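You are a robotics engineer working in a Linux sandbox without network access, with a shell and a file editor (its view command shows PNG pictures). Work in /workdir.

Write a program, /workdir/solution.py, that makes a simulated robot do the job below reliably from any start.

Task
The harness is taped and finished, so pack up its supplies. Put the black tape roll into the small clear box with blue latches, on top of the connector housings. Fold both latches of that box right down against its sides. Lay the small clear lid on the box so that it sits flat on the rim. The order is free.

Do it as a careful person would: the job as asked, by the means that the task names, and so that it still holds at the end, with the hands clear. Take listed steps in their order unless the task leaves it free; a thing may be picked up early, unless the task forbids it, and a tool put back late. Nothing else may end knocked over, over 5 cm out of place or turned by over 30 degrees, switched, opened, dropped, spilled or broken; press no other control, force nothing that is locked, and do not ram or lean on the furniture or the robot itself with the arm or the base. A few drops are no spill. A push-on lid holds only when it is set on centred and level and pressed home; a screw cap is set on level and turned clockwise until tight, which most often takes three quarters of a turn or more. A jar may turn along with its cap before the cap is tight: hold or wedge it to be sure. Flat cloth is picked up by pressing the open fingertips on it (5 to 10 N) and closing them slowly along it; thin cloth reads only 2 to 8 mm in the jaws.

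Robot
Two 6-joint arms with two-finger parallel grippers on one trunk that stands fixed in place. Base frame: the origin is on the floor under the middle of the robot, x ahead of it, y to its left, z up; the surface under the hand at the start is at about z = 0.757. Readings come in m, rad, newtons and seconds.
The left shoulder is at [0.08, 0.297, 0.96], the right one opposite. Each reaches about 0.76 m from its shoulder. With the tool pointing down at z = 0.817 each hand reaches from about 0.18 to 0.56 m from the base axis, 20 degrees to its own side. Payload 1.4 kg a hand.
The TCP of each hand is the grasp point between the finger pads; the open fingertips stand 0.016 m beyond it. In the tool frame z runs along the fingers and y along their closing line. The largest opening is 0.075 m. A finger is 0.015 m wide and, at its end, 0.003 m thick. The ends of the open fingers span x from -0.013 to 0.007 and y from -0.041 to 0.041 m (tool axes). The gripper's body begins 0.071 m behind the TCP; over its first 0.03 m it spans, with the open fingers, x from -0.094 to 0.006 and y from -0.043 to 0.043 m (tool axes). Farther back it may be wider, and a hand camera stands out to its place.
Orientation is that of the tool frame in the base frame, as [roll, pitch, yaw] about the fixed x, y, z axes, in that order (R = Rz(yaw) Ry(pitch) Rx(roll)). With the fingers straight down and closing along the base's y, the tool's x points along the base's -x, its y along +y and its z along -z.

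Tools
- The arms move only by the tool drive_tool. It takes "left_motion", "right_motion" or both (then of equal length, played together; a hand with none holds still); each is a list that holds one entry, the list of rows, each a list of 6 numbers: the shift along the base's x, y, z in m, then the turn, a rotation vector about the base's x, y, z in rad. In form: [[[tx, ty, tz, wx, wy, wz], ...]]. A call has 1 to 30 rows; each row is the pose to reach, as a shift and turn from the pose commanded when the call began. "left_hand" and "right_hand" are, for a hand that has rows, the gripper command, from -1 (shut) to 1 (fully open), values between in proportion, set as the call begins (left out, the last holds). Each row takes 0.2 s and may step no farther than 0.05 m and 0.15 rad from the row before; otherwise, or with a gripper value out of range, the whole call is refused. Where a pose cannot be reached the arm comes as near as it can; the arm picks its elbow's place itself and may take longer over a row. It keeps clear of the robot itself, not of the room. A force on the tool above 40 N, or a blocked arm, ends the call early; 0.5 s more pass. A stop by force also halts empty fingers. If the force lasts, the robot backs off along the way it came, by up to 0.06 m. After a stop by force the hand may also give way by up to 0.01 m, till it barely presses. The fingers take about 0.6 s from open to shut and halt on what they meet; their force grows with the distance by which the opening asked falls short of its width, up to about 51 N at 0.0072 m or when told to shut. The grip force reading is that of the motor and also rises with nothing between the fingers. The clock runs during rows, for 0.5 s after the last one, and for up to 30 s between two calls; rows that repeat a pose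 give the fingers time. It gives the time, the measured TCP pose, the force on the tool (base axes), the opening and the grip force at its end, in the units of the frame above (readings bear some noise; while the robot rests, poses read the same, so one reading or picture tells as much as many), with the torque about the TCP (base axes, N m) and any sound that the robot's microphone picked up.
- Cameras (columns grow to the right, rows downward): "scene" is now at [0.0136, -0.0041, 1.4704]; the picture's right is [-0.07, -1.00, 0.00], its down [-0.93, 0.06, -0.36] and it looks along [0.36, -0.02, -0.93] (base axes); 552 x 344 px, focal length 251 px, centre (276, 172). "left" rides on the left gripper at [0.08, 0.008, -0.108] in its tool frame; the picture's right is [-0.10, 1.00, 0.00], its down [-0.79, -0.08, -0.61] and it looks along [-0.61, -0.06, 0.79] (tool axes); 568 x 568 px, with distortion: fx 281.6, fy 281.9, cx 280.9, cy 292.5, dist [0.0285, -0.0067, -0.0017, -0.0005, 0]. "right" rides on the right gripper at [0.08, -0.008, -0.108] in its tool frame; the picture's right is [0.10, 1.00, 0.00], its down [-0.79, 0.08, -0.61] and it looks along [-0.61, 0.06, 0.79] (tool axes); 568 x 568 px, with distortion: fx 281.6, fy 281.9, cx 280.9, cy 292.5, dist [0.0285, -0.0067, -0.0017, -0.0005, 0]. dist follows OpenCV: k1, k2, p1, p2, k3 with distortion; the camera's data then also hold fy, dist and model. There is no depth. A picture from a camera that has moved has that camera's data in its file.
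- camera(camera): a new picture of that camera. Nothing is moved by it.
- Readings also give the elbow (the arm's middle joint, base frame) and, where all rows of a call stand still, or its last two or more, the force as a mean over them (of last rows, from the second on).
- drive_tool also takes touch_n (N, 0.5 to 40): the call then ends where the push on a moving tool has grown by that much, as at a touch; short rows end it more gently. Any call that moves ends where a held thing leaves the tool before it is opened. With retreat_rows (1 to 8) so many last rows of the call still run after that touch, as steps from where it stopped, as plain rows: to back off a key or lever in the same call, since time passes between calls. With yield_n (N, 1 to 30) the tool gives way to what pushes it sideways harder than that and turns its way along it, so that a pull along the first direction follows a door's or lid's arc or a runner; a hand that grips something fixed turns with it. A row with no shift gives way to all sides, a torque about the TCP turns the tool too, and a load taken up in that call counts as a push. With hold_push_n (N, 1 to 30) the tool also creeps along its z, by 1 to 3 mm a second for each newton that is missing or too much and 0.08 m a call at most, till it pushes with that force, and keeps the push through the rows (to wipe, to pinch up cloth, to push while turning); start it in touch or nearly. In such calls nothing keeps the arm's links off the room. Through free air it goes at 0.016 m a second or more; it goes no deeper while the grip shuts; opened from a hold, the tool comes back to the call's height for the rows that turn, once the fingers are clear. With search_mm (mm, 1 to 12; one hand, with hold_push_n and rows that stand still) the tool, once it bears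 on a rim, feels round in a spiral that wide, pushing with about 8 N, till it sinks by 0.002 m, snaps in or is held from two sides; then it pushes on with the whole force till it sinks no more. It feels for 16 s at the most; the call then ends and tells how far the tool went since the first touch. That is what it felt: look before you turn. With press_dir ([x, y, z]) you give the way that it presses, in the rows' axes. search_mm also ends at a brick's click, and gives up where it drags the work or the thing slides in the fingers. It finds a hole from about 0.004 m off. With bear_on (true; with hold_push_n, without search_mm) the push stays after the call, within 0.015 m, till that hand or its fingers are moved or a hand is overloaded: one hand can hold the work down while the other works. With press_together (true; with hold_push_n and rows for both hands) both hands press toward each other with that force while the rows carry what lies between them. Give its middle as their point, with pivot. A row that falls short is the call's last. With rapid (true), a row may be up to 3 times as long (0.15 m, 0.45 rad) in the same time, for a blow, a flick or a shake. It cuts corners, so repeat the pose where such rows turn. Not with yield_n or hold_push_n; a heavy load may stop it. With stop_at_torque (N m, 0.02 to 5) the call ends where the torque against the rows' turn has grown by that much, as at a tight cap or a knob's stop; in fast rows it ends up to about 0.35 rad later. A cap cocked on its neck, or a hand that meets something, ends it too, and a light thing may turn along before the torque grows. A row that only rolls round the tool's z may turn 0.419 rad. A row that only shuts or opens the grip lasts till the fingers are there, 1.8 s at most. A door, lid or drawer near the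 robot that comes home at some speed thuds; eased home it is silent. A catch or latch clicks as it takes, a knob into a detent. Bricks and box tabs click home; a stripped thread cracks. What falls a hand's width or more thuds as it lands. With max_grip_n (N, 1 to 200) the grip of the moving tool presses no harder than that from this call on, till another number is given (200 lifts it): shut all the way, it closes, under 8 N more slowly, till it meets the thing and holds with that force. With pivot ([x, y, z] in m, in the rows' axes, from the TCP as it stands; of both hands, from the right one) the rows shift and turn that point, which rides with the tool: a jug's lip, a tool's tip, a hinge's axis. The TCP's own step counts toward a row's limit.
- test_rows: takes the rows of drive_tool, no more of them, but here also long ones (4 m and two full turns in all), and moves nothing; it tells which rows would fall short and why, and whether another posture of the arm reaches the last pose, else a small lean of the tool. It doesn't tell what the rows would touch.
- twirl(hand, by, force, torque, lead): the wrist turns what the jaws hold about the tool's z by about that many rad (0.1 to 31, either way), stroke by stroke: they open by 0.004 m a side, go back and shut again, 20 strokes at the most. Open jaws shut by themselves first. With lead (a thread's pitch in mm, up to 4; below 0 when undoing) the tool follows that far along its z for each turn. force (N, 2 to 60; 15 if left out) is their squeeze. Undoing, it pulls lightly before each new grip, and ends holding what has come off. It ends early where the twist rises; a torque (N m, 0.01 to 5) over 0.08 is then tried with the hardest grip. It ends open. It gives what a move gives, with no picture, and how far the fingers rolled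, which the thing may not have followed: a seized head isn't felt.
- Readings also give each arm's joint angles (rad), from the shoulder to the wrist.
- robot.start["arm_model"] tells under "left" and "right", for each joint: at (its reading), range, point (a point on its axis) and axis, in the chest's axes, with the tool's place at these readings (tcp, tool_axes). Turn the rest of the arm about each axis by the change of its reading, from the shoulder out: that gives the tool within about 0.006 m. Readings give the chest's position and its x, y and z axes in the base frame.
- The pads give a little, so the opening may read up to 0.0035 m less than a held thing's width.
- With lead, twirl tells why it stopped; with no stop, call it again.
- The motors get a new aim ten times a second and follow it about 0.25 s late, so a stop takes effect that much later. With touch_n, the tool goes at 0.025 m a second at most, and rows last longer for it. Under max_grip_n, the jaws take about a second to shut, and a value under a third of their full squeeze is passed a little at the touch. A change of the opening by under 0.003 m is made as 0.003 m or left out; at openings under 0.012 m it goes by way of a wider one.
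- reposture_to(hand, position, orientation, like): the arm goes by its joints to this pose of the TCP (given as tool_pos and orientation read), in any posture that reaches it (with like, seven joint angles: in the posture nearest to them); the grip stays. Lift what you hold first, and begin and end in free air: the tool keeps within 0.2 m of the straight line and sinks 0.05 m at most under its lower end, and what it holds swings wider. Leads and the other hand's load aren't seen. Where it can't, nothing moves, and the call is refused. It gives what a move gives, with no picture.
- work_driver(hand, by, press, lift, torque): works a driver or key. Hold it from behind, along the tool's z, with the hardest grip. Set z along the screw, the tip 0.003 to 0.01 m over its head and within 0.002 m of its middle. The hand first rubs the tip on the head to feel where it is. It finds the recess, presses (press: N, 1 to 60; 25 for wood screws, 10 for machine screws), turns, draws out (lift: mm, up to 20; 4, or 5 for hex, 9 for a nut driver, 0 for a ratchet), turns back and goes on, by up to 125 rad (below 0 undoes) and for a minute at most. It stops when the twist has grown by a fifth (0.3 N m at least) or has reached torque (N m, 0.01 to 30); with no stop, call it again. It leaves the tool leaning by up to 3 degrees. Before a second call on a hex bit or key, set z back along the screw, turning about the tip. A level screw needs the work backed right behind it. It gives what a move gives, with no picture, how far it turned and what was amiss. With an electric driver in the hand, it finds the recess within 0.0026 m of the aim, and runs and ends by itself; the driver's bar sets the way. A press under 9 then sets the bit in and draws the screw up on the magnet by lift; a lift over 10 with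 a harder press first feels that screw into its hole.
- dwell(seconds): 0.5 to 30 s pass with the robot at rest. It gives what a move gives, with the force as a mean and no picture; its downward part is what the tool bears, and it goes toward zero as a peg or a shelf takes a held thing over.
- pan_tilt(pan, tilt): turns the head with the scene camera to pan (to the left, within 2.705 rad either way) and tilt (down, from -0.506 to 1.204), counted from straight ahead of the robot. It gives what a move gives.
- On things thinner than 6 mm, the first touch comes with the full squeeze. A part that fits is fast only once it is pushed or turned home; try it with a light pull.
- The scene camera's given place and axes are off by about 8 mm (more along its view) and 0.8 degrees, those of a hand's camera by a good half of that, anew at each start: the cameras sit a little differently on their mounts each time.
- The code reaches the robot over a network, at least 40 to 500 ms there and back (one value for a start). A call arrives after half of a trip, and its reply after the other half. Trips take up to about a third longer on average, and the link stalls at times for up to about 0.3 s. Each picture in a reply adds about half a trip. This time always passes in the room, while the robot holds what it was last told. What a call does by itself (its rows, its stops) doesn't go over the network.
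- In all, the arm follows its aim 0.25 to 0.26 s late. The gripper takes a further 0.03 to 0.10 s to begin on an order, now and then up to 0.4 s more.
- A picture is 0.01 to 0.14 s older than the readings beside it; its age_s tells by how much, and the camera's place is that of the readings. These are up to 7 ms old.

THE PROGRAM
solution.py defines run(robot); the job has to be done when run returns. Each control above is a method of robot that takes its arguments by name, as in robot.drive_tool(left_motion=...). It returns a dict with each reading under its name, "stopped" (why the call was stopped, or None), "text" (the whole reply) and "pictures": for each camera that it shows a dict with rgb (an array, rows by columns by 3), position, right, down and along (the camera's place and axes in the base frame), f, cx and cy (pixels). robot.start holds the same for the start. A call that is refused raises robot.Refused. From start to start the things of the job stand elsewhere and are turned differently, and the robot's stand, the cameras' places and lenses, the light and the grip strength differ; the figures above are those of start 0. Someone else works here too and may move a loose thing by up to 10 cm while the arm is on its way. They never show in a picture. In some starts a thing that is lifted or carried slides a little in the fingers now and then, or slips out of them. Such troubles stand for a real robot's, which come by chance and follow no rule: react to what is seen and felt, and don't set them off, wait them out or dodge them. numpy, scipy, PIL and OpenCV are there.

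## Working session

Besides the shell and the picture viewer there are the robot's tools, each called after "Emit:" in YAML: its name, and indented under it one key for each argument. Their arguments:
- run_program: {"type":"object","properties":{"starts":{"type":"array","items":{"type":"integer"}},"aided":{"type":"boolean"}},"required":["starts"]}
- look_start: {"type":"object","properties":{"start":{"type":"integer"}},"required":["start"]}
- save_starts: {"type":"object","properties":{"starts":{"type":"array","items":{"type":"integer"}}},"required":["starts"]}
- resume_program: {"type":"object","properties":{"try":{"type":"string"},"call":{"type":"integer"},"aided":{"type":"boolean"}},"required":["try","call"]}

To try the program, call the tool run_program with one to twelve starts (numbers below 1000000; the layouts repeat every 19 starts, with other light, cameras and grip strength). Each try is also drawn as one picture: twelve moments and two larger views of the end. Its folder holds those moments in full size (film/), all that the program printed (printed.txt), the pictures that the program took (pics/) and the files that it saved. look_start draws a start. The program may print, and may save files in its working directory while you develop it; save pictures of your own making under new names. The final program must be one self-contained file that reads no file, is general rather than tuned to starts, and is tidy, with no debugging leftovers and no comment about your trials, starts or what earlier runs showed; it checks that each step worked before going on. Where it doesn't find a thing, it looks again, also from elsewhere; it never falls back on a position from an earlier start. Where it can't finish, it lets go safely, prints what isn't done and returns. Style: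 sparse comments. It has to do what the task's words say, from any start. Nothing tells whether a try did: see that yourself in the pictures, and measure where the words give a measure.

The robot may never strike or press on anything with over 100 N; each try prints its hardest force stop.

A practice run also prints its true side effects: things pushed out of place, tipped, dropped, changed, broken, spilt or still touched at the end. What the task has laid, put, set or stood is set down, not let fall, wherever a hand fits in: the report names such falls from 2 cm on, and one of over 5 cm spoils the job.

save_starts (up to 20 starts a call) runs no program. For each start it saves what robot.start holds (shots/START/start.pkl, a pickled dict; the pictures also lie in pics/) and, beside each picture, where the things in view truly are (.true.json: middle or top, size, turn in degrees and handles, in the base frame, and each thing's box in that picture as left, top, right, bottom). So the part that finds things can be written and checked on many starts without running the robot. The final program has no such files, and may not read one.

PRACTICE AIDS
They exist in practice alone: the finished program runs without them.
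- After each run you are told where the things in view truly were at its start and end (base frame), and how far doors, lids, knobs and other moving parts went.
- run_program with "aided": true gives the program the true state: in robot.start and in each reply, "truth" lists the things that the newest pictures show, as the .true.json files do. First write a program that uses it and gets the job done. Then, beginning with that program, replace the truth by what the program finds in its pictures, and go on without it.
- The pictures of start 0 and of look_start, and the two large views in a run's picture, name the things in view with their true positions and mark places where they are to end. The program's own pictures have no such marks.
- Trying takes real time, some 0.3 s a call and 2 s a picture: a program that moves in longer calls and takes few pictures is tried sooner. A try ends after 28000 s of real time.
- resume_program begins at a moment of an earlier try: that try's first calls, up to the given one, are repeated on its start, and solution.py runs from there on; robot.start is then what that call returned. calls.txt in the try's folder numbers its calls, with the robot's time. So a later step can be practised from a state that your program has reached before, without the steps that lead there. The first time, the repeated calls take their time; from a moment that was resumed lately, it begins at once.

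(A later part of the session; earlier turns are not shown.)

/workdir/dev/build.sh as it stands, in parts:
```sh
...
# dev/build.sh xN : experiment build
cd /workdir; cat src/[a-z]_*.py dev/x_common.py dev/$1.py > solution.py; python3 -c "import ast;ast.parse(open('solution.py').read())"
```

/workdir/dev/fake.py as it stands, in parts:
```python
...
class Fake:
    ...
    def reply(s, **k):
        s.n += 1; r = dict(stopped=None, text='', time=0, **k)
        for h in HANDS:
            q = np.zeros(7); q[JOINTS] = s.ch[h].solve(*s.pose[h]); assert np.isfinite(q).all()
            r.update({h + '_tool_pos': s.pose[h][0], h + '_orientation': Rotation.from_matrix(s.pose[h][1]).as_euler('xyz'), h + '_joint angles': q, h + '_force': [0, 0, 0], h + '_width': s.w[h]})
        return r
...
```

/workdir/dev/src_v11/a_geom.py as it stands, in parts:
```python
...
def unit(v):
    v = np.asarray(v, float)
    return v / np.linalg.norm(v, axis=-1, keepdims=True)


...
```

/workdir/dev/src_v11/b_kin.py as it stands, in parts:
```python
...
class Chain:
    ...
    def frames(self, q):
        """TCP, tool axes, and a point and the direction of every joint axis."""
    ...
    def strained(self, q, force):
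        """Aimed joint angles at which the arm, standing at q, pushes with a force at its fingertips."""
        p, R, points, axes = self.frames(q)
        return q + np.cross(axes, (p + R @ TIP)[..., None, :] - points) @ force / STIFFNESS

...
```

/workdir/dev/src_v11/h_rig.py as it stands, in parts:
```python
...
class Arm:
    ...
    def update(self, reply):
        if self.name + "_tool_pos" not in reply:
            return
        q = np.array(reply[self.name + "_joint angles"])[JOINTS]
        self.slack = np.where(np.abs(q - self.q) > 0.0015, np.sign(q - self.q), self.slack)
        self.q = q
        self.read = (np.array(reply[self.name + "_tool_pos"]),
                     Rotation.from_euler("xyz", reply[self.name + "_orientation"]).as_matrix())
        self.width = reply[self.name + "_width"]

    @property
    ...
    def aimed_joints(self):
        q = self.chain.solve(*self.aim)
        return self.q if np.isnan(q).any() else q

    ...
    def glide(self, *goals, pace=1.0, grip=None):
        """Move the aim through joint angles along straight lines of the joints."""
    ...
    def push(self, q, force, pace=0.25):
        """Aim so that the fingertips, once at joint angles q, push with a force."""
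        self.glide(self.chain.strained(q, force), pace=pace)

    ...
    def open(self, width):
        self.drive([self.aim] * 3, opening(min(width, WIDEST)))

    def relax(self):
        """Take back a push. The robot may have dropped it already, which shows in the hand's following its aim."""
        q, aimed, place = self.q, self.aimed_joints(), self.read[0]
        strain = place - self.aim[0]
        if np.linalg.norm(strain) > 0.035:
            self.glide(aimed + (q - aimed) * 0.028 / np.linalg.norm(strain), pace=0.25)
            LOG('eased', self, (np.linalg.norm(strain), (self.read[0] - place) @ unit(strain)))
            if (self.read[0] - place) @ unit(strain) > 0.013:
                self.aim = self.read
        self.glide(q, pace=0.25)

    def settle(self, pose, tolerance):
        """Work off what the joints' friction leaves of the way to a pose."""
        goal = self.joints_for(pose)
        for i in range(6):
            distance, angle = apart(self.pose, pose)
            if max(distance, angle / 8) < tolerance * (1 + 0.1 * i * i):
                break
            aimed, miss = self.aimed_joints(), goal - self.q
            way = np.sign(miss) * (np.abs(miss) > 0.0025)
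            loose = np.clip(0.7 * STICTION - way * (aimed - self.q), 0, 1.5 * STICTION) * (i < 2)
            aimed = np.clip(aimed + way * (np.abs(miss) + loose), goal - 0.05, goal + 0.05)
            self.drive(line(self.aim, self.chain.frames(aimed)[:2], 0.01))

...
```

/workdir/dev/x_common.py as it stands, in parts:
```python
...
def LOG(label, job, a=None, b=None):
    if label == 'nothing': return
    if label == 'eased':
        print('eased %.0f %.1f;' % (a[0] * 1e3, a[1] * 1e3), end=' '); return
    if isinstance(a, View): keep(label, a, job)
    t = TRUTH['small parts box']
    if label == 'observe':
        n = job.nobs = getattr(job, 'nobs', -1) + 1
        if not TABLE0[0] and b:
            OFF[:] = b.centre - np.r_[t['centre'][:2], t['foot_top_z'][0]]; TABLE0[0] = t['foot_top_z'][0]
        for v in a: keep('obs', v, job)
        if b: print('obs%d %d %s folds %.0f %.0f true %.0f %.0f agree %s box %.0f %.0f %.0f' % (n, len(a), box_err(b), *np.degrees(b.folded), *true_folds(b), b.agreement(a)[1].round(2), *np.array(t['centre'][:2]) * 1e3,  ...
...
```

Emit:
resume_program:
  try: "073_start501"
  call: 267

```text
start 501: the program ran to its end; ended at 535 s after 0 calls; force stops 0; side effects: small box is still touched; picture: runs/080_start501/film.png
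truly, at the start (base frame, m): left latch of the small parts box middle [0.632, -0.07, 0.819], turned to 180.0 degrees (shut 0.0, open 180.0); right latch of the small parts box middle [0.531, 0.005, 0.819], turned to 180.0 degrees (shut 0.0, open 180.0); insulating tape middle [0.591, -0.216, 0.764], turned 13.0 degrees; small parts box middle [0.582, -0.033, 0.783], turned 143.0 degrees; small box lid middle [0.342, -0.174, 0.765], turned 113.0 degrees; small box rim top [0.582, -0.033, 0.81], turned 143.0 degrees; connector housing middle [0.53, -0.051, 0.764], turned 120.0 degrees; grey lead terminal farther from the olive bench middle [0.516, -0.263, 0.757], turned 160.0 degrees; connector housing middle [0.554, -0.069, 0.764], turned -148.0 degrees; connector housing middle [0.548, -0.027, 0.764], turned -108.0 degrees; connector housing middle [0.579, -0.088, 0.764], turned -103.0 degrees; connector housing middle [0.572, -0.045, 0.764], turned 143.0 degrees; connector housing middle [0.566, -0.002, 0.764], turned -118.0 degrees; connector housing middle [0.597, -0.063, 0.764], turned -59.0 degrees; connector housing middle [0.591, -0.02, 0.764], turned 162.0 degrees; grey lead middle [0.611, -0.169, 0.756]
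truly, at the end (base frame, m): left latch of the small parts box middle [0.645, -0.075, 0.798], turned to 49.3 degrees (shut 0.0, open 180.0); right latch of the small parts box middle [0.528, 0.002, 0.79], turned to -0.0 degrees (shut 0.0, open 180.0); insulating tape middle [0.591, -0.216, 0.764], turned 13.0 degrees; small parts box middle [0.582, -0.034, 0.784], turned 146.0 degrees; small box lid middle [0.342, -0.174, 0.765], turned 113.0 degrees; small box rim top [0.581, -0.033, 0.811], turned 146.0 degrees; grey lead middle [0.611, -0.169, 0.756]; connector housing middle [0.581, -0.089, 0.766], turned -98.0 degrees; connector housing middle [0.581, 0.019, 0.765], turned 76.0 degrees; connector housing middle [0.605, 0.002, 0.766], turned 53.0 degrees; connector housing middle [0.598, -0.065, 0.766], turned -55.0 degrees; connector housing middle [0.564, -0.006, 0.765], turned -115.0 degrees; connector housing middle [0.555, -0.073, 0.765], turned -145.0 degrees; connector housing middle [0.589, -0.022, 0.765], turned 166.0 degrees; connector housing middle [0.631, -0.014, 0.766], turned 147.0 degrees; 6-way harness connector middle [0.588, 0.121, 0.76], turned -140.0 degrees
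truly, parts that move: left latch of the small parts box turns from 0 (shut) to 180 (open) degrees: 180 at the start, 49.3 to 180 on the way, 49.3 at the end; right latch of the small parts box turns from 0 (shut) to 180 (open) degrees: 180 at the start, -0 to 180 on the way, -0 at the end
time: 534.5
left_tool_pos: [0.5879, 0.0449, 0.8105]
left_force: [4.1, -0.8, 11.3]
left_moment: [-0.31, -0.18, 0.17]
left_width: 0.0026
left_grasp_force: 30.6
left_joint angles: [0.394, 1.08, 0.0, 0.923, 0.595, 1.358, -0.063]
right_tool_pos: [0.6094, -0.1304, 0.7834]
right_force: [-0.6, 0.2, 4.3]
right_moment: [0.03, -0.05, 0.01]
right_width: 0.0
right_grasp_force: 35.4
right_joint angles: [0.14, 1.176, 0.0, 0.911, 0.579, 0.895, -0.379]
```

Emit:
resume_program:
  try: "073_start501"
  call: 269

```text
start 501: the program ran to its end; ended at 538 s after 0 calls; force stops 0; side effects: small box is still touched; small box latch a is still touched; picture: runs/081_start501/film.png
truly, at the start (base frame, m): left latch of the small parts box middle [0.632, -0.07, 0.819], turned to 180.0 degrees (shut 0.0, open 180.0); right latch of the small parts box middle [0.531, 0.005, 0.819], turned to 180.0 degrees (shut 0.0, open 180.0); insulating tape middle [0.591, -0.216, 0.764], turned 13.0 degrees; small parts box middle [0.582, -0.033, 0.783], turned 143.0 degrees; small box lid middle [0.342, -0.174, 0.765], turned 113.0 degrees; small box rim top [0.582, -0.033, 0.81], turned 143.0 degrees; connector housing middle [0.53, -0.051, 0.764], turned 120.0 degrees; grey lead terminal farther from the olive bench middle [0.516, -0.263, 0.757], turned 160.0 degrees; connector housing middle [0.554, -0.069, 0.764], turned -148.0 degrees; connector housing middle [0.548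, -0.027, 0.764], turned -108.0 degrees; connector housing middle [0.579, -0.088, 0.764], turned -103.0 degrees; connector housing middle [0.572, -0.045, 0.764], turned 143.0 degrees; connector housing middle [0.566, -0.002, 0.764], turned -118.0 degrees; connector housing middle [0.597, -0.063, 0.764], turned -59.0 degrees; connector housing middle [0.591, -0.02, 0.764], turned 162.0 degrees; grey lead middle [0.611, -0.169, 0.756]
truly, at the end (base frame, m): left latch of the small parts box middle [0.645, -0.074, 0.798], turned to 49.3 degrees (shut 0.0, open 180.0); right latch of the small parts box middle [0.527, 0.003, 0.79], turned to -0.0 degrees (shut 0.0, open 180.0); insulating tape middle [0.591, -0.216, 0.764], turned 13.0 degrees; small parts box middle [0.582, -0.033, 0.784], turned 147.0 degrees; small box lid middle [0.342, -0.174, 0.765], turned 113.0 degrees; small box rim top [0.582, -0.033, 0.811], turned 147.0 degrees; connector housing middle [0.58, 0.019, 0.765], turned 76.0 degrees; grey lead middle [0.611, -0.169, 0.756]; connector housing middle [0.581, -0.089, 0.765], turned -98.0 degrees; connector housing middle [0.605, 0.003, 0.765], turned 54.0 degrees; connector housing middle [0.598, -0.064, 0.765], turned -55.0 degrees; connector housing middle [0.564, -0.005, 0.765], turned -114.0 degrees; connector housing middle [0.589, -0.022, 0.765], turned 166.0 degrees; connector housing middle [0.631, -0.013, 0.766], turned 147.0 degrees; connector housing middle [0.555, -0.073, 0.765], turned -144.0 degrees; 6-way harness connector middle [0.588, 0.121, 0.76], turned -140.0 degrees
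truly, parts that move: left latch of the small parts box turns from 0 (shut) to 180 (open) degrees: 180 at the start, 49.3 to 180 on the way, 49.3 at the end; right latch of the small parts box turns from 0 (shut) to 180 (open) degrees: 180 at the start, -0 to 180 on the way, -0 at the end
time: 538.0
left_tool_pos: [0.5926, 0.042, 0.8164]
left_force: [-1.4, 0.9, -0.2]
left_moment: [-0.21, -0.01, 0.07]
left_width: 0.0026
left_grasp_force: 30.1
left_joint angles: [0.393, 1.073, 0.0, 0.923, 0.574, 1.347, -0.056]
right_tool_pos: [0.6191, -0.1246, 0.7938]
right_force: [-6.9, -0.8, -2.9]
right_moment: [0.04, -0.04, -0.01]
right_width: 0.0
right_grasp_force: 35.4
right_joint angles: [0.14, 1.19, 0.0, 0.862, 0.576, 0.867, -0.365]
```

Emit:
resume_program:
  try: "073_start501"
  call: 270

```text
start 501: the program ran to its end; ended at 540 s after 0 calls; force stops 0; side effects: small box is still touched; picture: runs/082_start501/film.png
truly, at the start (base frame, m): left latch of the small parts box middle [0.632, -0.07, 0.819], turned to 180.0 degrees (shut 0.0, open 180.0); right latch of the small parts box middle [0.531, 0.005, 0.819], turned to 180.0 degrees (shut 0.0, open 180.0); insulating tape middle [0.591, -0.216, 0.764], turned 13.0 degrees; small parts box middle [0.582, -0.033, 0.783], turned 143.0 degrees; small box lid middle [0.342, -0.174, 0.765], turned 113.0 degrees; small box rim top [0.582, -0.033, 0.81], turned 143.0 degrees; connector housing middle [0.53, -0.051, 0.764], turned 120.0 degrees; grey lead terminal farther from the olive bench middle [0.516, -0.263, 0.757], turned 160.0 degrees; connector housing middle [0.554, -0.069, 0.764], turned -148.0 degrees; connector housing middle [0.548, -0.027, 0.764], turned -108.0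 degrees; connector housing middle [0.579, -0.088, 0.764], turned -103.0 degrees; connector housing middle [0.572, -0.045, 0.764], turned 143.0 degrees; connector housing middle [0.566, -0.002, 0.764], turned -118.0 degrees; connector housing middle [0.597, -0.063, 0.764], turned -59.0 degrees; connector housing middle [0.591, -0.02, 0.764], turned 162.0 degrees; grey lead middle [0.611, -0.169, 0.756]
truly, at the end (base frame, m): left latch of the small parts box middle [0.646, -0.073, 0.798], turned to 49.3 degrees (shut 0.0, open 180.0); right latch of the small parts box middle [0.528, 0.003, 0.79], turned to -0.0 degrees (shut 0.0, open 180.0); insulating tape middle [0.591, -0.216, 0.764], turned 13.0 degrees; small parts box middle [0.582, -0.032, 0.784], turned 147.0 degrees; small box lid middle [0.342, -0.174, 0.765], turned 113.0 degrees; small box rim top [0.582, -0.032, 0.811], turned 147.0 degrees; connector housing middle [0.58, 0.02, 0.765], turned 77.0 degrees; connector housing middle [0.605, 0.004, 0.765], turned 54.0 degrees; connector housing middle [0.564, -0.005, 0.765], turned -114.0 degrees; connector housing middle [0.589, -0.021, 0.765], turned 166.0 degrees; connector housing middle [0.631, -0.012, 0.766], turned 147.0 degrees; 6-way harness connector middle [0.588, 0.121, 0.76], turned -140.0 degrees; connector housing middle [0.615, -0.038, 0.765], turned 34.0 degrees; connector housing middle [0.548, -0.03, 0.765], turned -104.0 degrees; connector housing middle [0.573, -0.047, 0.765], turned 147.0 degrees; connector housing middle [0.598, -0.063, 0.765], turned -55.0 degrees
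truly, parts that move: left latch of the small parts box turns from 0 (shut) to 180 (open) degrees: 180 at the start, 49.3 to 180 on the way, 49.3 at the end; right latch of the small parts box turns from 0 (shut) to 180 (open) degrees: 180 at the start, -0 to 180 on the way, -0 at the end
time: 540.2
left_tool_pos: [0.5925, 0.0427, 0.8162]
left_force: [-1.2, 0.6, -0.1]
left_moment: [-0.09, 0.03, 0.11]
left_width: 0.0026
left_grasp_force: 30.1
left_joint angles: [0.393, 1.073, 0.0, 0.923, 0.576, 1.349, -0.054]
right_tool_pos: [0.6453, -0.1229, 0.8833]
right_force: [-14.6, -0.6, -1.0]
right_moment: [-0.08, -0.11, -0.03]
right_width: 0.0
right_grasp_force: 35.4
right_joint angles: [0.129, 1.183, 0.0, 0.564, 0.775, 0.833, -0.361]
```

Emit:
resume_program:
  try: "073_start501"
  call: 268

```text
start 501: the program ran to its end; ended at 537 s after 0 calls; force stops 0; side effects: small box is still touched; picture: runs/083_start501/film.png
truly, at the start (base frame, m): left latch of the small parts box middle [0.632, -0.07, 0.819], turned to 180.0 degrees (shut 0.0, open 180.0); right latch of the small parts box middle [0.531, 0.005, 0.819], turned to 180.0 degrees (shut 0.0, open 180.0); insulating tape middle [0.591, -0.216, 0.764], turned 13.0 degrees; small parts box middle [0.582, -0.033, 0.783], turned 143.0 degrees; small box lid middle [0.342, -0.174, 0.765], turned 113.0 degrees; small box rim top [0.582, -0.033, 0.81], turned 143.0 degrees; connector housing middle [0.53, -0.051, 0.764], turned 120.0 degrees; grey lead terminal farther from the olive bench middle [0.516, -0.263, 0.757], turned 160.0 degrees; connector housing middle [0.554, -0.069, 0.764], turned -148.0 degrees; connector housing middle [0.548, -0.027, 0.764], turned -108.0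 degrees; connector housing middle [0.579, -0.088, 0.764], turned -103.0 degrees; connector housing middle [0.572, -0.045, 0.764], turned 143.0 degrees; connector housing middle [0.566, -0.002, 0.764], turned -118.0 degrees; connector housing middle [0.597, -0.063, 0.764], turned -59.0 degrees; connector housing middle [0.591, -0.02, 0.764], turned 162.0 degrees; grey lead middle [0.611, -0.169, 0.756]
truly, at the end (base frame, m): left latch of the small parts box middle [0.645, -0.075, 0.798], turned to 49.3 degrees (shut 0.0, open 180.0); right latch of the small parts box middle [0.527, 0.002, 0.79], turned to -0.0 degrees (shut 0.0, open 180.0); insulating tape middle [0.591, -0.216, 0.764], turned 13.0 degrees; small parts box middle [0.582, -0.033, 0.784], turned 147.0 degrees; small box lid middle [0.342, -0.174, 0.765], turned 113.0 degrees; small box rim top [0.581, -0.033, 0.811], turned 147.0 degrees; grey lead middle [0.611, -0.169, 0.756]; connector housing middle [0.58, 0.019, 0.765], turned 76.0 degrees; connector housing middle [0.581, -0.089, 0.765], turned -98.0 degrees; connector housing middle [0.605, 0.002, 0.766], turned 53.0 degrees; connector housing middle [0.597, -0.064, 0.766], turned -55.0 degrees; connector housing middle [0.564, -0.006, 0.765], turned -115.0 degrees; connector housing middle [0.589, -0.022, 0.765], turned 166.0 degrees; connector housing middle [0.63, -0.014, 0.766], turned 147.0 degrees; connector housing middle [0.555, -0.073, 0.765], turned -144.0 degrees; 6-way harness connector middle [0.588, 0.121, 0.76], turned -140.0 degrees
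truly, parts that move: left latch of the small parts box turns from 0 (shut) to 180 (open) degrees: 180 at the start, 49.3 to 180 on the way, 49.3 at the end; right latch of the small parts box turns from 0 (shut) to 180 (open) degrees: 180 at the start, -0 to 180 on the way, -0 at the end
time: 536.5
left_tool_pos: [0.5926, 0.0416, 0.8165]
left_force: [-1.8, 0.9, -0.1]
left_moment: [-0.14, 0.0, 0.05]
left_width: 0.0026
left_grasp_force: 30.1
left_joint angles: [0.393, 1.073, 0.0, 0.923, 0.574, 1.346, -0.058]
right_tool_pos: [0.6131, -0.1294, 0.7826]
right_force: [-1.0, 0.0, -1.8]
right_moment: [-0.06, -0.02, -0.04]
right_width: 0.0
right_grasp_force: 35.4
right_joint angles: [0.138, 1.194, 0.0, 0.887, 0.578, 0.885, -0.377]
```

```bash
cd /workdir && sed -n 18,32p runs/066_start318/log.txt | cut -c1-700; sed -n 1,135p src/i_plan.py
```

```text
  tape [1. 0. 6.] 0.19 lid [ 1. -1. -9.] -0.7 0.53 0.72 | true tape 15 145 z 11 yaw -16 tilt 2  lid 279 -24 z 10 yaw -59 tilt 0
SNAPSHOT obs1 after 195 calls
chk err -0 1 -0.9 folds 2 179 true 0 180 agree [0.94 0.96] box 577 49 -133
took r w 2.5; held r w 2.5; chk err 1 -2 -1.3 folds 2 179 true 0 180 agree [0.64 0.59] box 575 50 -135
pinched l w 8.7; tilted l w 8.4; chk err 1 -1 0.2 folds 83 179 true 68 180 agree [0.6  0.66] box 575 51 -136
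chk err 1 -5 1.0 folds 83 178 true 68 180 agree [0.81 0.93] box 575 51 -136
2 a 66 o 21; 2 a 72 o 20; 5 a 82 o 18; 5 a 84 o 18; 7 a 85 o 19; 10 a 86 o 18; 12 a 88 o 18; 15 a 93 o 18; 17 a 93 o 18; 20 a 108 o 19; 20 a 121 o 15; 20 a 122 o 14; 22 a 126 o 13; 25 a 125 o 13;    STOPPED drive_tool stopped in row 3 (left hand): the force on the tool passed its limit at 40 N (the readings are from after the stop); the commanded pose is now the measured one
   TEXT 235 stops so far: 1, the hardest at 40 N
   TEXT 235 stopped in row 3 (left hand): the force on the tool passed its limit at 40 N (the readings are from after the stop); the commanded pose is now the measured one
Setback: the left arm did not get through: stopped in row 3 (left hand): the force on the tool passed its limit at 40 N (the readings are from after the stop); the commanded pose is now the measured one.
   TEXT 236 stops so far: 1, the hardest at 40 N
   TEXT 237 left hand out of reach, approached as far as the arm can: row 1 (row 1: the arm can't take that pose from this posture; short by 0.0 m and 0.07 rad)
   TEXT 237 stops so far: 1, the hardest at 40 N
   TEXT 238 stops so far: 1, the hardest at 40 N
   TEXT 239 stops so far: 1, the hardest at 40 N


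# ---------------------------------------------------------------- choosing poses

LEANS = np.radians(np.arange(-30, 71, 10))
Way = collections.namedtuple("Way", "cost arm poses width q balls aimed")


def shortfall(value, enough):
    return np.clip(1 - value / enough, 0, None) ** 2


def viewpoints(arm, targets, count, blocks, rng, steep):
    """A route of postures, as unlike each other as may be, from which the hand's camera sees the targets in turn."""
    poses = []
    for target in itertools.islice(itertools.cycle(targets), 900):
        facing = heading(target - arm.chain.points[0])
        R = tool(facing + rng.uniform(-0.4, 0.4), rng.uniform(-0.2 - 0.35 * steep, 0.6), rng.uniform(-1.3, 1.3))
        sight = unit(R @ [rng.uniform(-0.6, -0.3) + 0.15 * steep, rng.uniform(-0.25, 0.25), 1])
        eye = R @ [0.08, 0, -0.108]
        poses.append((target + sight * (rng.uniform(0.14, 0.22) + eye[2]) / min(sight[2], -0.1) - eye, R, -sight[2]))
    p, R, steepness = map(np.array, zip(*poses))
    q = arm.chain.reading(p, R)
    index = np.flatnonzero((arm.chain.room(q) > 0.1) & (p[:, 0] > 0.22) & (arm.side * p[:, 1] > -0.2))
    index = index[arm.clearance(q[index], blocks) > 0.04]
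    if len(index) < 2 * count:
        return []
    scaled, worth = q[index] / q[index].std(0) ** 0.7, steepness[index] ** (6 * steep)
    chosen = [np.argmax(worth * (index % len(targets) == 0))]
    while len(chosen) < count:
        novelty = worth * np.linalg.norm(scaled[:, None] - scaled[chosen], axis=2).min(1)
        chosen.append((novelty * np.where((index - len(chosen)) % len(targets), 0.01, 1)).argmax())
    left, route = list(q[index[chosen]]), [arm.q]
    while left:
        route.append(left.pop(np.abs(left - route[-1]).max(1).argmin()))
    return route[1:]


def ways(arm, drafts, width, blocks, touched=(), force=np.zeros(3)):
    """Of the drafts (cost, poses), those that the arm can follow, best first. The fingers may meet what is touched."""
    p, R = (np.array([[pose[i] for pose in poses] for _, poses in drafts]) for i in (0, 1))
    q = arm.chain.reading(p, R)
    aimed = arm.chain.strained(q, force)
    room = np.minimum(arm.chain.room(q), arm.chain.room(aimed) + 0.02).min(1)
    index = np.flatnonzero(room > 0.03)
    balls, aimed = (arm_balls(arm.chain, angles[index], width) for angles in (q, aimed))
    fingers = block_gap(some(balls, slice(FINGERS)), blocks).min(1)
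    rest = np.minimum(block_gap(some(balls, slice(FINGERS, -UPPER_ARM)), [*blocks, *touched]), own_gap(balls)).min(1)
    cost = shortfall(room[index], 0.2) + 2 * shortfall(fingers, 0.01) + 3 * shortfall(rest, 0.03)
    cost += sum(0.6 * shortfall(np.linalg.norm(q[index, 0] - posture, axis=-1), 0.6) for posture in arm.shunned)
    found = [Way(cost[j] + drafts[i][0], arm, drafts[i][1], width, q[i], (balls[0][j], balls[1]), aimed[0][j])
             for j, i in enumerate(index) if fingers[j] > 0.003 and rest[j] > 0.008]
    return ranked(found)


def ranked(found):
    return sorted(found, key=lambda way: way.cost)


def pinch(tip, out, tilt, flip, lean):
    """Pose with the jaws across a wall, the hand tilted outward and leant along it, its lowest corner at tip."""
    along = np.cross(Z, out)
    turn = rot(tilt * along)
    R = turn @ tool(heading(along * flip), lean)
    return tip + 0.007 * abs(np.sin(lean)) * turn[:, 2] - R @ TIP, R


def split(box, others, *touched):
    blocks = box.blocks()
    return [b for k, b in enumerate(blocks) if k not in touched] + others, [blocks[k] for k in touched]


def following(pose, old, new):
    """A pose at a box, carried along to the box's new place."""
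    return turned(shifted(pose, new.centre - old.centre), new.centre, wrap(new.yaw - old.yaw, np.pi) * Z)


# ---------------------------------------------------------------- poses for the box and its latches

HOLD_DOWN, SWEEP_RADIUS, SWEEP_END, BITE_DEPTH = 12, 0.019, 2.6, 0.024
TILTED, SWEPT, FOLDED = 0.75, 1.95, 2.75  # folds from which a latch counts as past each stage


def wall_pinches(box, k, offsets):
    middle, axes, half = box.wall(k)
    for flip, lean, (cost, offset) in itertools.product((1, -1), LEANS, offsets):
        tip = middle + (half[2] - 0.02) * axes[:, 2] + offset
        grasp = pinch(tip, level(box.yaw + k * np.pi / 2), BOX_DRAFT, flip, lean)
        yield cost + 0.3 * lean ** 2, [shifted(grasp, 0.035 * axes[:, 2]), grasp]


def holding_ways(arm, box, others, side):
    """Ways to hold the box down by a short wall, far from one latch."""
    offsets = [(15 * (0.034 - away), -away * box.out(side)) for away in (-0.012, 0, 0.012, 0.024, 0.034)]
    return ranked(way for k in (1, 3) for way in
                  ways(arm, list(wall_pinches(box, k, offsets)), 0.024, *split(box, others, k), -HOLD_DOWN * Z))


def moving_ways(arm, box, others, goal):
    """Ways to slide the box by a short wall to where the goal box stands."""
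    found = []
    for k in (1, 3):
        drafts = [(cost, poses + [following(pose, box, goal) for pose in poses[::-1]])
                  for cost, poses in wall_pinches(box, k, [(15 * abs(d), d * box.out(0)) for d in (-0.015, 0, 0.015)])]
        found += [way for way in ways(arm, drafts, 0.024, others)
                  if block_gap(way.balls, split(box, [], k)[0])[:2].min() > 0.006]
    return ranked(found)


def tilting_ways(arm, box, others, side):
    """Ways to pinch a latch that is still up and turn it outward about its hinge."""
    out, hinge, folded = box.out(side), box.hinge(side), max(box.folded[side], 0)
    along = np.cross(Z, out)
    drafts = []
    for flip, lean, shift, last in itertools.product((1, -1), LEANS, (-0.025, 0, 0.025), (0.9, 1.05, 1.2)):
        grasp = pinch(hinge + shift * along - 0.003 * out + 0.008 * Z, out, 0, flip, lean)
        poses = [turned(grasp, hinge, angle * along) for angle in np.linspace(folded, last, 4)]
        poses = [shifted(poses[0], 0.03 * rot(folded * along)[:, 2]), *poses,
                 shifted(poses[-1], 0.028 * rot(last * along)[:, 2])]
        drafts.append((0.3 * lean ** 2 + 10 * abs(shift) + 3 * (1.2 - last), poses))
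    return ways(arm, drafts, 0.026, *split(box, others, 2 * side, 4 + side))


def spoke(out, angle):
    """Direction from a hinge, at an angle outward from upright."""
    return np.sin(angle) * out + np.cos(angle) * Z


def sweeping_ways(arm, box, others, side):
    """Ways to push a latch that stands out round its hinge with the shut fingers."""
    out, hinge, folded = box.out(side), box.hinge(side), box.folded[side]
    along = np.cross(Z, out)
    drafts = []
    for flip, lean, shift, tilt in itertools.product((1, -1), LEANS, (-0.025, 0, 0.025), (0.3, 0.5, 0.7, 0.9)):
        hub = pinch(hinge + shift * along - 0.003 * spoke(out, tilt + np.pi / 2), out, tilt, flip, lean)
```

```bash
cd /workdir && python3 - <<'EOF'
import re
p='src/h_rig.py'; s=open(p).read()
old=s[s.index("    def relax(self):"):s.index("    def settle(self")]
new='''    def relax(self):
        """Take back a push. The robot may have dropped it already: then the hand bears no force and follows its aim."""
        q, place = self.q, self.read[0]
        strain = self.aim[0] - place
        felt = self.chain.frames(self.chain.strained(q, -self.force))[0] - place
        LOG('felt', self, (np.linalg.norm(strain), felt @ unit(strain)))
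        for stages in range(int(np.linalg.norm(strain) / 0.035) + 1, 1, -1):
            self.glide(q + (self.aimed_joints() - q) * (1 - 1 / stages), pace=0.25)
            LOG('eased', self, (np.linalg.norm(strain), (place - self.read[0]) @ unit(strain)))
            if (place - self.read[0]) @ unit(strain) > 0.013:
                self.aim = self.read
                break
        self.glide(q, pace=0.25)
        LOG('eased', self, (0, (place - self.read[0]) @ unit(strain)))

'''
s=s.replace(old,new)
s=s.replace('''        self.width = reply[self.name + "_width"]
''','''        self.width, self.force = reply[self.name + "_width"], np.array(reply[self.name + "_force"])
''')
open(p,'w').write(s)
p='dev/x_common.py'; s=open(p).read()
s=s.replace("""    if label == 'eased':
""","""    if label == 'felt':
        print('felt %s %.0f %.0f F %s;' % (job.name[0], a[0] * 1e3, a[1] * 1e3, job.force.round()), end=' '); return
    if label == 'eased':
""")
open(p,'w').write(s)
EOF
bash dev/build.sh x12; grep -n "def unit" -A3 src/a_geom.py
```

```text
29:def unit(v):
30-    v = np.asarray(v, float)
31-    return v / np.linalg.norm(v, axis=-1, keepdims=True)
32-
```

Emit:
run_program:
  starts: [501,430,431,432,433]
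  aided: true

```text
start 501: the program ran to its end; ended at 951 s after 482 calls; force stops 0; side effects: none; picture: runs/084_start501/film.png
truly, at the start (base frame, m): left latch of the small parts box middle [0.632, -0.07, 0.819], turned to 180.0 degrees (shut 0.0, open 180.0); right latch of the small parts box middle [0.531, 0.005, 0.819], turned to 180.0 degrees (shut 0.0, open 180.0); insulating tape middle [0.591, -0.216, 0.764], turned 13.0 degrees; small parts box middle [0.582, -0.033, 0.783], turned 143.0 degrees; small box lid middle [0.342, -0.174, 0.765], turned 113.0 degrees; small box rim top [0.582, -0.033, 0.81], turned 143.0 degrees; connector housing middle [0.53, -0.051, 0.764], turned 120.0 degrees; grey lead terminal farther from the olive bench middle [0.516, -0.263, 0.757], turned 160.0 degrees; connector housing middle [0.554, -0.069, 0.764], turned -148.0 degrees; connector housing middle [0.548, -0.027, 0.764], turned -108.0 degrees; connector housing middle [0.579, -0.088, 0.764], turned -103.0 degrees; connector housing middle [0.572, -0.045, 0.764], turned 143.0 degrees; connector housing middle [0.566, -0.002, 0.764], turned -118.0 degrees; connector housing middle [0.597, -0.063, 0.764], turned -59.0 degrees; connector housing middle [0.591, -0.02, 0.764], turned 162.0 degrees; grey lead middle [0.611, -0.169, 0.756]
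truly, at the end (base frame, m): left latch of the small parts box middle [0.618, -0.078, 0.79], turned to -0.0 degrees (shut 0.0, open 180.0); right latch of the small parts box middle [0.536, 0.023, 0.79], turned to -0.0 degrees (shut 0.0, open 180.0); insulating tape middle [0.576, -0.028, 0.778], turned 28.0 degrees; small parts box middle [0.577, -0.027, 0.783], turned 129.0 degrees; small box lid middle [0.577, -0.026, 0.82], turned 129.0 degrees; small box rim top [0.577, -0.027, 0.81], turned 129.0 degrees; small plug housing middle [0.576, -0.548, 0.771], turned 105.0 degrees
truly, parts that move: left latch of the small parts box turns from 0 (shut) to 180 (open) degrees: 180 at the start, -0 to 180 on the way, -0 at the end; right latch of the small parts box turns from 0 (shut) to 180 (open) degrees: 180 at the start, -0 to 180 on the way, -0 at the end; test button slides from 0 (shut) to 4 (open) mm: -0 at the start, -0 to -0 on the way, -0 at the end; tester power switch turns from -22 (shut) to 22 (open) degrees: -22 at the start, -22 to -22 on the way, -22 at the end
['the box is not as it was expected.', 'the box is not as it was expected.', 'the lid is not where it was seen.'] []  lid 1 -1 z 65 yaw 0 tilt 0

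start 430: the program ran to its end; ended at 1014 s after 445 calls; force stops 0; side effects: none; picture: runs/084_start430/film.png
truly, at the start (base frame, m): left latch of the small parts box middle [0.5, 0.098, 0.816], turned to 180.0 degrees (shut 0.0, open 180.0); right latch of the small parts box middle [0.558, -0.014, 0.816], turned to 180.0 degrees (shut 0.0, open 180.0); insulating tape middle [0.644, -0.121, 0.763], turned -42.0 degrees; small parts box middle [0.529, 0.042, 0.78], turned -62.0 degrees; small box lid middle [0.329, -0.186, 0.763], turned 16.0 degrees; small box rim top [0.529, 0.042, 0.808], turned -62.0 degrees; connector housing middle [0.474, 0.048, 0.762], turned -62.0 degrees; connector housing middle [0.501, 0.062, 0.762], turned -174.0 degrees; connector housing middle [0.488, 0.021, 0.762], turned -155.0 degrees; connector housing middle [0.528, 0.076, 0.762], turned 96.0 degrees; connector housing middle [0.503, -0.006, 0.762], turned -134.0 degrees; connector housing middle [0.515, 0.035, 0.762], turned -43.0 degrees; connector housing middle [0.555, 0.091, 0.762], turned 52.0 degrees; connector housing middle [0.542, 0.049, 0.762], turned -63.0 degrees; 6-way harness connector middle [0.564, 0.21, 0.757], turned -133.0 degrees; connector housing middle [0.53, 0.008, 0.762], turned 36.0 degrees
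truly, at the end (base frame, m): left latch of the small parts box middle [0.513, 0.109, 0.787], turned to -0.0 degrees (shut 0.0, open 180.0); right latch of the small parts box middle [0.574, -0.01, 0.788], turned to 16.8 degrees (shut 0.0, open 180.0); insulating tape middle [0.544, 0.043, 0.776], turned 6.0 degrees; small parts box middle [0.543, 0.051, 0.78], turned -63.0 degrees; small box lid middle [0.543, 0.051, 0.818], turned -63.0 degrees; small box rim top [0.543, 0.051, 0.808], turned -63.0 degrees
truly, parts that move: left latch of the small parts box turns from 0 (shut) to 180 (open) degrees: 180 at the start, -0 to 180 on the way, -0 at the end; right latch of the small parts box turns from 0 (shut) to 180 (open) degrees: 180 at the start, 16.8 to 180 on the way, 16.8 at the end; tester power switch turns from -22 (shut) to 22 (open) degrees: -22 at the start, -22 to -22 on the way, -22 at the end; test button slides from 0 (shut) to 4 (open) mm: -0 at the start, -0 to -0 on the way, -0 at the end
['the box is not as it was expected.'] []  lid 0 0 z 65 yaw 0 tilt 0

start 431: the program ran to its end; ended at 671 s after 352 calls; force stops 0; side effects: none; picture: runs/084_start431/film.png
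truly, at the start (base frame, m): left latch of the small parts box middle [0.524, 0.163, 0.823], turned to 180.0 degrees (shut 0.0, open 180.0); right latch of the small parts box middle [0.476, 0.047, 0.823], turned to 180.0 degrees (shut 0.0, open 180.0); insulating tape middle [0.705, -0.119, 0.769], turned -23.0 degrees; small parts box middle [0.5, 0.105, 0.787], turned -113.0 degrees; small box lid middle [0.46, -0.168, 0.769], turned -164.0 degrees; small box rim top [0.5, 0.105, 0.814], turned -113.0 degrees; connector housing middle [0.446, 0.095, 0.768], turned 175.0 degrees; connector housing middle [0.474, 0.083, 0.768], turned -14.0 degrees; connector housing middle [0.458, 0.123, 0.768], turned 154.0 degrees; connector housing middle [0.502, 0.071, 0.768], turned -4.0 degrees; connector housing middle [0.486, 0.111, 0.768], turned -94.0 degrees; connector housing middle [0.47, 0.151, 0.768], turned -112.0 degrees; connector housing middle [0.53, 0.059, 0.768], turned -136.0 degrees; connector housing middle [0.514, 0.099, 0.768], turned -113.0 degrees; connector housing middle [0.498, 0.139, 0.768], turned 136.0 degrees; connector housing middle [0.542, 0.087, 0.768], turned -44.0 degrees
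truly, at the end (base frame, m): left latch of the small parts box middle [0.519, 0.172, 0.793], turned to -0.0 degrees (shut 0.0, open 180.0); right latch of the small parts box middle [0.466, 0.053, 0.793], turned to -0.0 degrees (shut 0.0, open 180.0); insulating tape middle [0.492, 0.108, 0.782], turned -17.0 degrees; small parts box middle [0.493, 0.113, 0.787], turned -114.0 degrees; small box lid middle [0.493, 0.114, 0.824], turned -114.0 degrees; small box rim top [0.493, 0.113, 0.814], turned -114.0 degrees
truly, parts that move: left latch of the small parts box turns from 0 (shut) to 180 (open) degrees: 180 at the start, -0 to 180 on the way, -0 at the end; right latch of the small parts box turns from 0 (shut) to 180 (open) degrees: 180 at the start, -0 to 180 on the way, -0 at the end; tester power switch turns from -22 (shut) to 22 (open) degrees: -22 at the start, -22 to -22 on the way, -22 at the end; test button slides from 0 (shut) to 4 (open) mm: -0 at the start, -0 to -0 on the way, -0 at the end
['there is no clear way for the left arm.'] []  lid -1 -0 z 65 yaw 0 tilt 0

start 432: the program ran to its end; ended at 843 s after 446 calls; force stops 0; side effects: none; picture: runs/084_start432/film.png
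truly, at the start (base frame, m): left latch of the small parts box middle [0.621, 0.1, 0.828], turned to 180.0 degrees (shut 0.0, open 180.0); right latch of the small parts box middle [0.536, 0.007, 0.828], turned to 180.0 degrees (shut 0.0, open 180.0); insulating tape middle [0.673, -0.061, 0.776], turned 31.0 degrees; small parts box middle [0.578, 0.053, 0.792], turned -132.0 degrees; small box lid middle [0.369, -0.139, 0.775], turned 168.0 degrees; small box rim top [0.578, 0.053, 0.82], turned -132.0 degrees; connector housing middle [0.524, 0.062, 0.774], turned 156.0 degrees; connector housing middle [0.547, 0.041, 0.774], turned -34.0 degrees; connector housing middle [0.569, 0.021, 0.774], turned -23.0 degrees; grey lead terminal farther from the olive bench middle [0.582, -0.196, 0.766], turned 167.0 degrees; connector housing middle [0.545, 0.084, 0.774], turned 135.0 degrees; connector housing middle [0.592, 0.0, 0.774], turned -155.0 degrees; connector housing middle [0.567, 0.064, 0.774], turned -113.0 degrees; connector housing middle [0.59, 0.043, 0.774], turned -133.0 degrees; connector housing middle [0.565, 0.107, 0.774], turned -131.0 degrees; small black harness plug middle [0.584, 0.277, 0.768], turned 133.0 degrees
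truly, at the end (base frame, m): left latch of the small parts box middle [0.618, 0.098, 0.799], turned to -0.0 degrees (shut 0.0, open 180.0); right latch of the small parts box middle [0.521, 0.011, 0.799], turned to -0.0 degrees (shut 0.0, open 180.0); insulating tape middle [0.569, 0.054, 0.788], turned 32.0 degrees; small parts box middle [0.569, 0.054, 0.792], turned -138.0 degrees; small box lid middle [0.567, 0.051, 0.83], turned -139.0 degrees; small box rim top [0.569, 0.054, 0.82], turned -138.0 degrees
truly, parts that move: left latch of the small parts box turns from 0 (shut) to 180 (open) degrees: 180 at the start, -0 to 180 on the way, -0 at the end; right latch of the small parts box turns from 0 (shut) to 180 (open) degrees: 180 at the start, -0 to 180 on the way, -0 at the end; tester power switch turns from -22 (shut) to 22 (open) degrees: -22 at the start, -22 to -22 on the way, -22 at the end; test button slides from 0 (shut) to 4 (open) mm: -0 at the start, -0 to -0 on the way, -0 at the end
['the box is not as it was expected.', "a pose is out of the left arm's reach."] []  lid 3 1 z 65 yaw -1 tilt 0

start 433: the program ran to its end; ended at 702 s after 372 calls; force stops 0; side effects: none; picture: runs/084_start433/film.png
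truly, at the start (base frame, m): left latch of the small parts box middle [0.569, 0.083, 0.831], turned to 180.0 degrees (shut 0.0, open 180.0); right latch of the small parts box middle [0.468, 0.008, 0.831], turned to 180.0 degrees (shut 0.0, open 180.0); insulating tape middle [0.623, -0.057, 0.777], turned 24.0 degrees; small parts box middle [0.519, 0.046, 0.795], turned -143.0 degrees; small box lid middle [0.371, -0.065, 0.777], turned 131.0 degrees; small box rim top [0.519, 0.046, 0.822], turned -143.0 degrees; connector housing middle [0.467, 0.064, 0.776], turned 145.0 degrees; connector housing middle [0.491, 0.082, 0.776], turned 124.0 degrees; connector housing middle [0.485, 0.04, 0.776], turned -45.0 degrees; connector housing middle [0.516, 0.101, 0.776], turned -142.0 degrees; connector housing middle [0.51, 0.058, 0.776], turned -124.0 degrees; connector housing middle [0.504, 0.015, 0.776], turned -34.0 degrees; connector housing middle [0.534, 0.076, 0.776], turned 105.0 degrees; connector housing middle [0.528, 0.033, 0.776], turned -144.0 degrees; grey lead terminal farther from the olive bench middle [0.543, -0.195, 0.769], turned 159.0 degrees; connector housing middle [0.522, -0.009, 0.776], turned -166.0 degrees
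truly, at the end (base frame, m): left latch of the small parts box middle [0.568, 0.083, 0.802], turned to -0.0 degrees (shut 0.0, open 180.0); right latch of the small parts box middle [0.464, 0.005, 0.802], turned to -0.0 degrees (shut 0.0, open 180.0); insulating tape middle [0.516, 0.043, 0.79], turned 24.0 degrees; small parts box middle [0.516, 0.044, 0.795], turned -143.0 degrees; small box lid middle [0.513, 0.044, 0.832], turned 37.0 degrees; small box rim top [0.516, 0.044, 0.822], turned -143.0 degrees
truly, parts that move: left latch of the small parts box turns from 0 (shut) to 180 (open) degrees: 180 at the start, -0 to 180 on the way, -0 at the end; right latch of the small parts box turns from 0 (shut) to 180 (open) degrees: 180 at the start, -0 to 180 on the way, -0 at the end; test button slides from 0 (shut) to 4 (open) mm: -0 at the start, -0 to -0 on the way, -0 at the end; tester power switch turns from -22 (shut) to 22 (open) degrees: -22 at the start, -22 to -22 on the way, -22 at the end
['the lid is not where it was seen.'] []  lid 2 -2 z 65 yaw 0 tilt 0
```

```bash
cd /workdir && cut -c1-420 runs/084_start430/log.txt | sed 's/eased [0-9]* [-0-9.]*; //g' | grep -v SNAPSHOT | head -70
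```

```text
obs0 27 err 0 0 -0.2 folds 1 -5 true 0 0 agree [0.89 0.82] box 529 42 -62
  tape [ 0. -1.  8.] 0.11 lid [  0.  -1. -10.] 0.6 0.49 0.93 | true tape 198 25 z 10 yaw 20 tilt 0  lid 107 -284 z 10 yaw 78 tilt 0
chk err 3 -0 -0.8 folds 1 -4 true 0 0 agree [0.69 0.9 ] box 529 42 -62
took r w 2.4; held r w 2.4; chk err 1 1 -0.3 folds -0 -5 true 0 0 agree [0.92 0.79] box 531 42 -63
pinched l w 10.5; tilted l w 8.0; felt l 6 20 F [ 1. -3.  3.]; chk err 2 -0 -0.0 folds 71 -5 true 71 0 agree [0.93 0.89] box 530 43 -63
chk err 2 -2 0.1 folds 70 -5 true 71 0 agree [0.95 0.79] box 530 43 -63
2 a 64 o 16; 2 a 66 o 16; 5 a 68 o 17; 7 a 93 o 22; 7 a 103 o 20; 7 a 107 o 20; 10 a 115 o 19; 10 a 121 o 18; 12 a 146 o 18; felt l 50 41 F [-2.  2.  9.]; chk err 2 -1 0.1 folds 147 -4 true 150 0 agree [0.99 0.8 ] box 530 43 -63
felt r 61 75 F [ 2.  1. 10.]; chk err 1 -0 -0.4 folds 147 -5 true 150 0 agree [0.76 0.78] box 529 43 -63
bite     l tip -3 -5 folds [172.   0.] w 16.4 F [ 2. -3.  5.] | box [0.529, 0.045] -64.0 tilt 6
flat     l tip -3 -13 folds [180.   0.] w 12.3 F [ 0. -1. -0.] | box [0.53, 0.044] -64.0 tilt 0
chk err 1 1 -0.9 folds 180 -3 true 180 0 agree [0.9  0.75] box 530 44 -64
chk err 1 -0 0.7 folds 181 -3 true 180 0 agree [0.96 0.77] box 530 44 -64
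took l w 2.4; held l w 2.8; chk err -3 -3 -1.5 folds 181 -4 true 180 0 agree [0.82 0.44] box 530 44 -63
pinched r w 8.4; tilted r w 8.4; felt r 4 -14 F [-3. -0.  2.]; chk err -3 -3 -1.2 folds 181 74 true 180 58 agree [0.55 0.19] box 528 44 -63
Setback: the box is not as it was expected.
felt r 10 32 F [-1.  0. -4.]; felt l 68 90 F [ 4. -1. 12.]; obs1 8 err -2 2 0.3 folds 173 56 true 180 58 agree [0.98 0.9 ] box 528 43 -63
  tape [-2.  1.  9.] 0.09 lid [ -3.   2. -10.] 1.2 0.49 0.98 | true tape 199 29 z 10 yaw 21 tilt 0  lid 114 -281 z 10 yaw 79 tilt 0
chk err -1 1 0.1 folds 181 56 true 180 58 agree [0.93 0.86] box 528 43 -63
took l w 2.4; held l w 2.4; chk err 6 10 -0.2 folds 181 56 true 180 58 agree [0.72 0.82] box 528 43 -63
2 a 30 o 15; 5 a 34 o 16; 7 a 35 o 18; 10 a 38 o 20; 12 a 37 o 20; felt r 92 84 F [-7.  4. 11.]; chk err 12 15 0.4 folds 181 60 true 180 59 agree [0.6  0.94] box 529 42 -63
felt l 49 48 F [-0. -1. 11.]; chk err 8 6 0.4 folds 182 61 true 180 59 agree [0.72 0.62] box 529 42 -63
took l w 2.4; held l w 2.4; chk err 2 3 0.2 folds 179 59 true 180 59 agree [0.91 0.81] box 538 48 -63
2 a 56 o 16; 2 a 59 o 16; 5 a 62 o 17; 7 a 64 o 18; 10 a 66 o 18; 12 a 69 o 19; 15 a 107 o 26; 15 a 155 o 19; felt r 97 98 F [ 2. -0. 12.]; chk err 3 3 0.3 folds 177 130 true 180 127 agree [0.89 0.9 ] box 538 48 -63
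felt l 58 20 F [-4.  1. 10.]; chk err -1 1 -0.3 folds 177 129 true 180 127 agree [0.93 0.83] box 539 48 -63
bite     r tip 2 -9 folds [180. 139.] w 15.4 F [-1.  0.  3.] | box [0.546, 0.042] -62.0 tilt 2
flat     r tip -3 -10 folds [180. 163.] w 12.3 F [-1.  0. -0.] | box [0.544, 0.049] -63.0 tilt 12
chk err -2 1 0.1 folds 177 179 true 180 163 agree [0.88 0.64] box 543 51 -63
felt r 12 60 F [-6. -2. -2.]; obs2 8 err -4 -1 -0.2 folds 176 165 true 180 163 agree [0.83 0.91] box 543 51 -63
  tape [-2.  0.  8.] 0.09 lid [ -2.  -1. -10.] 0.6 0.54 1.00 | true tape 199 12 z 10 yaw 21 tilt 0  lid 114 -298 z 10 yaw 79 tilt 0
tape (array([8., 5., 8.]), 0.23) (array([-2.,  0.,  8.]), 0.004) tape 199 12 z 10 yaw 21 tilt 0
grasped  r tipz 8.4 tape 201 7 z 10 yaw 10 tilt 0 w 15.4 F [2. 0. 2.] | box [0.543, 0.051] -63.0 tilt 0
chk err 4 4 -0.5 folds 179 179 true 180 163 agree [0.92 0.65] box 543 51 -63
lowered  r tipz 23.3 tape 7 -4 z 24 yaw 69 tilt 1 w 15.4 F [ 3.  1. -3.] | box [0.543, 0.051] -63.0 tilt 0
felt r 14 5 F [ 3.  1. -3.]; felt r 9 -46 F [12.  8.  0.]; obs3 8 err -5 -1 -0.2 folds 174 165 true 180 163 agree [0.89 0.94] box 543 51 -63
  tape [-1.  1. 11.] 0.19 lid [ -2.  -2. -10.] 0.6 0.55 0.99 | true tape 7 -4 z 23 yaw 69 tilt 0  lid 114 -298 z 10 yaw 79 tilt 0
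lid 0.61 (array([ -0.,   9., -10.]), 1.0) (array([ -2.,  -2., -10.]), 0.6)
grasped  r tipz 13.6  lid 114 -304 z 10 yaw 79 tilt 0 w 5.3 F [ 2. -0. -0.] | box [0.543, 0.051] -63.0 tilt 0
tape (array([-0.,  4.,  8.]), 0.033) (array([-1.,  1., 11.]), 0.025) tape 7 -4 z 23 yaw 69 tilt 0
over     r tipz 75.0  lid 4 -4 z 69 yaw 0 tilt 2 w 4.9 F [-11.  -7.  -1.] | box [0.543, 0.051] -63.0 tilt 0
home     r tipz 68.1  lid 3 -6 z 65 yaw 0 tilt 0 w 5.3 F [6. 5. 1.] | box [0.543, 0.051] -63.0 tilt 0
felt r 9 59 F [6. 5. 1.]; obs4 8 err -2 1 0.2 folds 180 180 true 180 163 agree [0.94 0.8 ] box 543 51 -63
  tape [ 1.  3. 11.] 0.01 lid [ -2.   0. -10.] -0.4 0.51 0.94 | true tape 8 -3 z 23 yaw 69 tilt 0  lid 3 -6 z 65 yaw 0 tilt 0
lid 0.81 (array([ -2.,  -1., -10.]), 3.0) (array([ -2.,   0., -10.]), -0.4)
grasped  l tipz 66.7  lid 3 -6 z 65 yaw 0 tilt 0 w 5.3 F [ 2. -1.  0.] | box [0.543, 0.051] -63.0 tilt 0
over     l tipz 71.6  lid 0 0 z 69 yaw 0 tilt 1 w 5.3 F [ 3. -1. -1.] | box [0.543, 0.051] -63.0 tilt 0
home     l tipz 65.2  lid -0 -1 z 65 yaw 0 tilt 0 w 5.3 F [ 3. -2.  2.] | box [0.543, 0.051] -63.0 tilt 0
felt l 5 24 F [ 3. -2.  2.]; obs5 8 err -3 2 -0.0 folds 180 180 true 180 163 agree [0.9  0.82] box 543 51 -63
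  tape [ 0.  4. 11.] -0.00 lid [-2.  1. -9.] -0.0 0.46 0.99 | true tape 8 -3 z 23 yaw 69 tilt 0  lid 0 0 z 65 yaw 0 tilt 0
```

```bash
cd /workdir && python3 - <<'EOF'
import re,glob
rows=[]
for f in sorted(glob.glob('runs/084_*/log.txt')):
    for m in re.finditer(r'felt (\w) (\d+) (-?\d+) F (\[[^\]]*\]); ((?:eased \d+ [-\d.]+; )*)', open(f).read()):
        s,fe=int(m[2]),int(m[3])
        if s>25: rows.append((fe/s,s,m[4],[float(x) for x in re.findall(r'eased \d+ ([-\d.]+)',m[5])]))
rows.sort(key=lambda r:r[0])
for r in rows: print('%.2f %d'%r[:2], r[2].replace(' ',''), r[3])
EOF
```

```text
0.25 69 [-6.2.10.] [2.4, 4.2]
0.34 58 [-4.1.10.] [2.1, 3.6]
0.38 58 [-11.-2.8.] [0.2, 2.4]
0.42 84 [-4.-3.10.] [2.2, 3.8, 4.7]
0.58 96 [-4.-1.10.] [2.7, 3.9, 4.6]
0.69 64 [-2.1.10.] [2.2, 4.4]
0.71 82 [-4.-2.12.] [1.5, 2.8, 4.2]
0.75 64 [-1.-1.10.] [2.2, 4.3]
0.77 48 [-3.-4.9.] [1.0, 2.3]
0.82 50 [-2.2.9.] [1.3, 3.0]
0.84 68 [-4.1.9.] [1.3, 3.0]
0.85 86 [-1.-0.10.] [1.4, 2.6, 3.4]
0.87 61 [-1.-1.11.] [1.6, 3.1]
0.90 78 [-5.-4.14.] [1.4, 2.8, 4.8]
0.91 92 [-7.4.11.] [1.9, 3.6, 6.5]
0.91 69 [2.6.13.] [0.5, 2.5]
0.93 134 [-6.-6.17.] [3.3, 4.9, 6.6, 8.1]
0.97 93 [-1.1.12.] [2.4, 4.0, 5.6]
0.98 49 [-0.-1.11.] [1.7, 2.8]
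1.01 97 [2.-0.12.] [2.8, 5.2, 7.2]
1.12 86 [1.1.11.] [2.1, 3.3, 4.5]
1.17 99 [2.1.12.] [2.0, 3.7, 5.0]
1.18 44 [2.-0.10.] [1.2, 3.0]
1.19 106 [2.1.12.] [1.8, 2.9, 3.9, 5.1]
1.23 61 [2.1.10.] [2.6, 5.1]
1.26 46 [6.-2.6.] [1.6, 2.9]
1.26 72 [5.2.9.] [1.2, 2.3, 3.9]
1.32 68 [4.-1.12.] [1.5, 3.4]
1.33 98 [4.-2.11.] [2.8, 4.6, 6.7]
1.49 69 [4.-3.12.] [1.8, 4.0]
```

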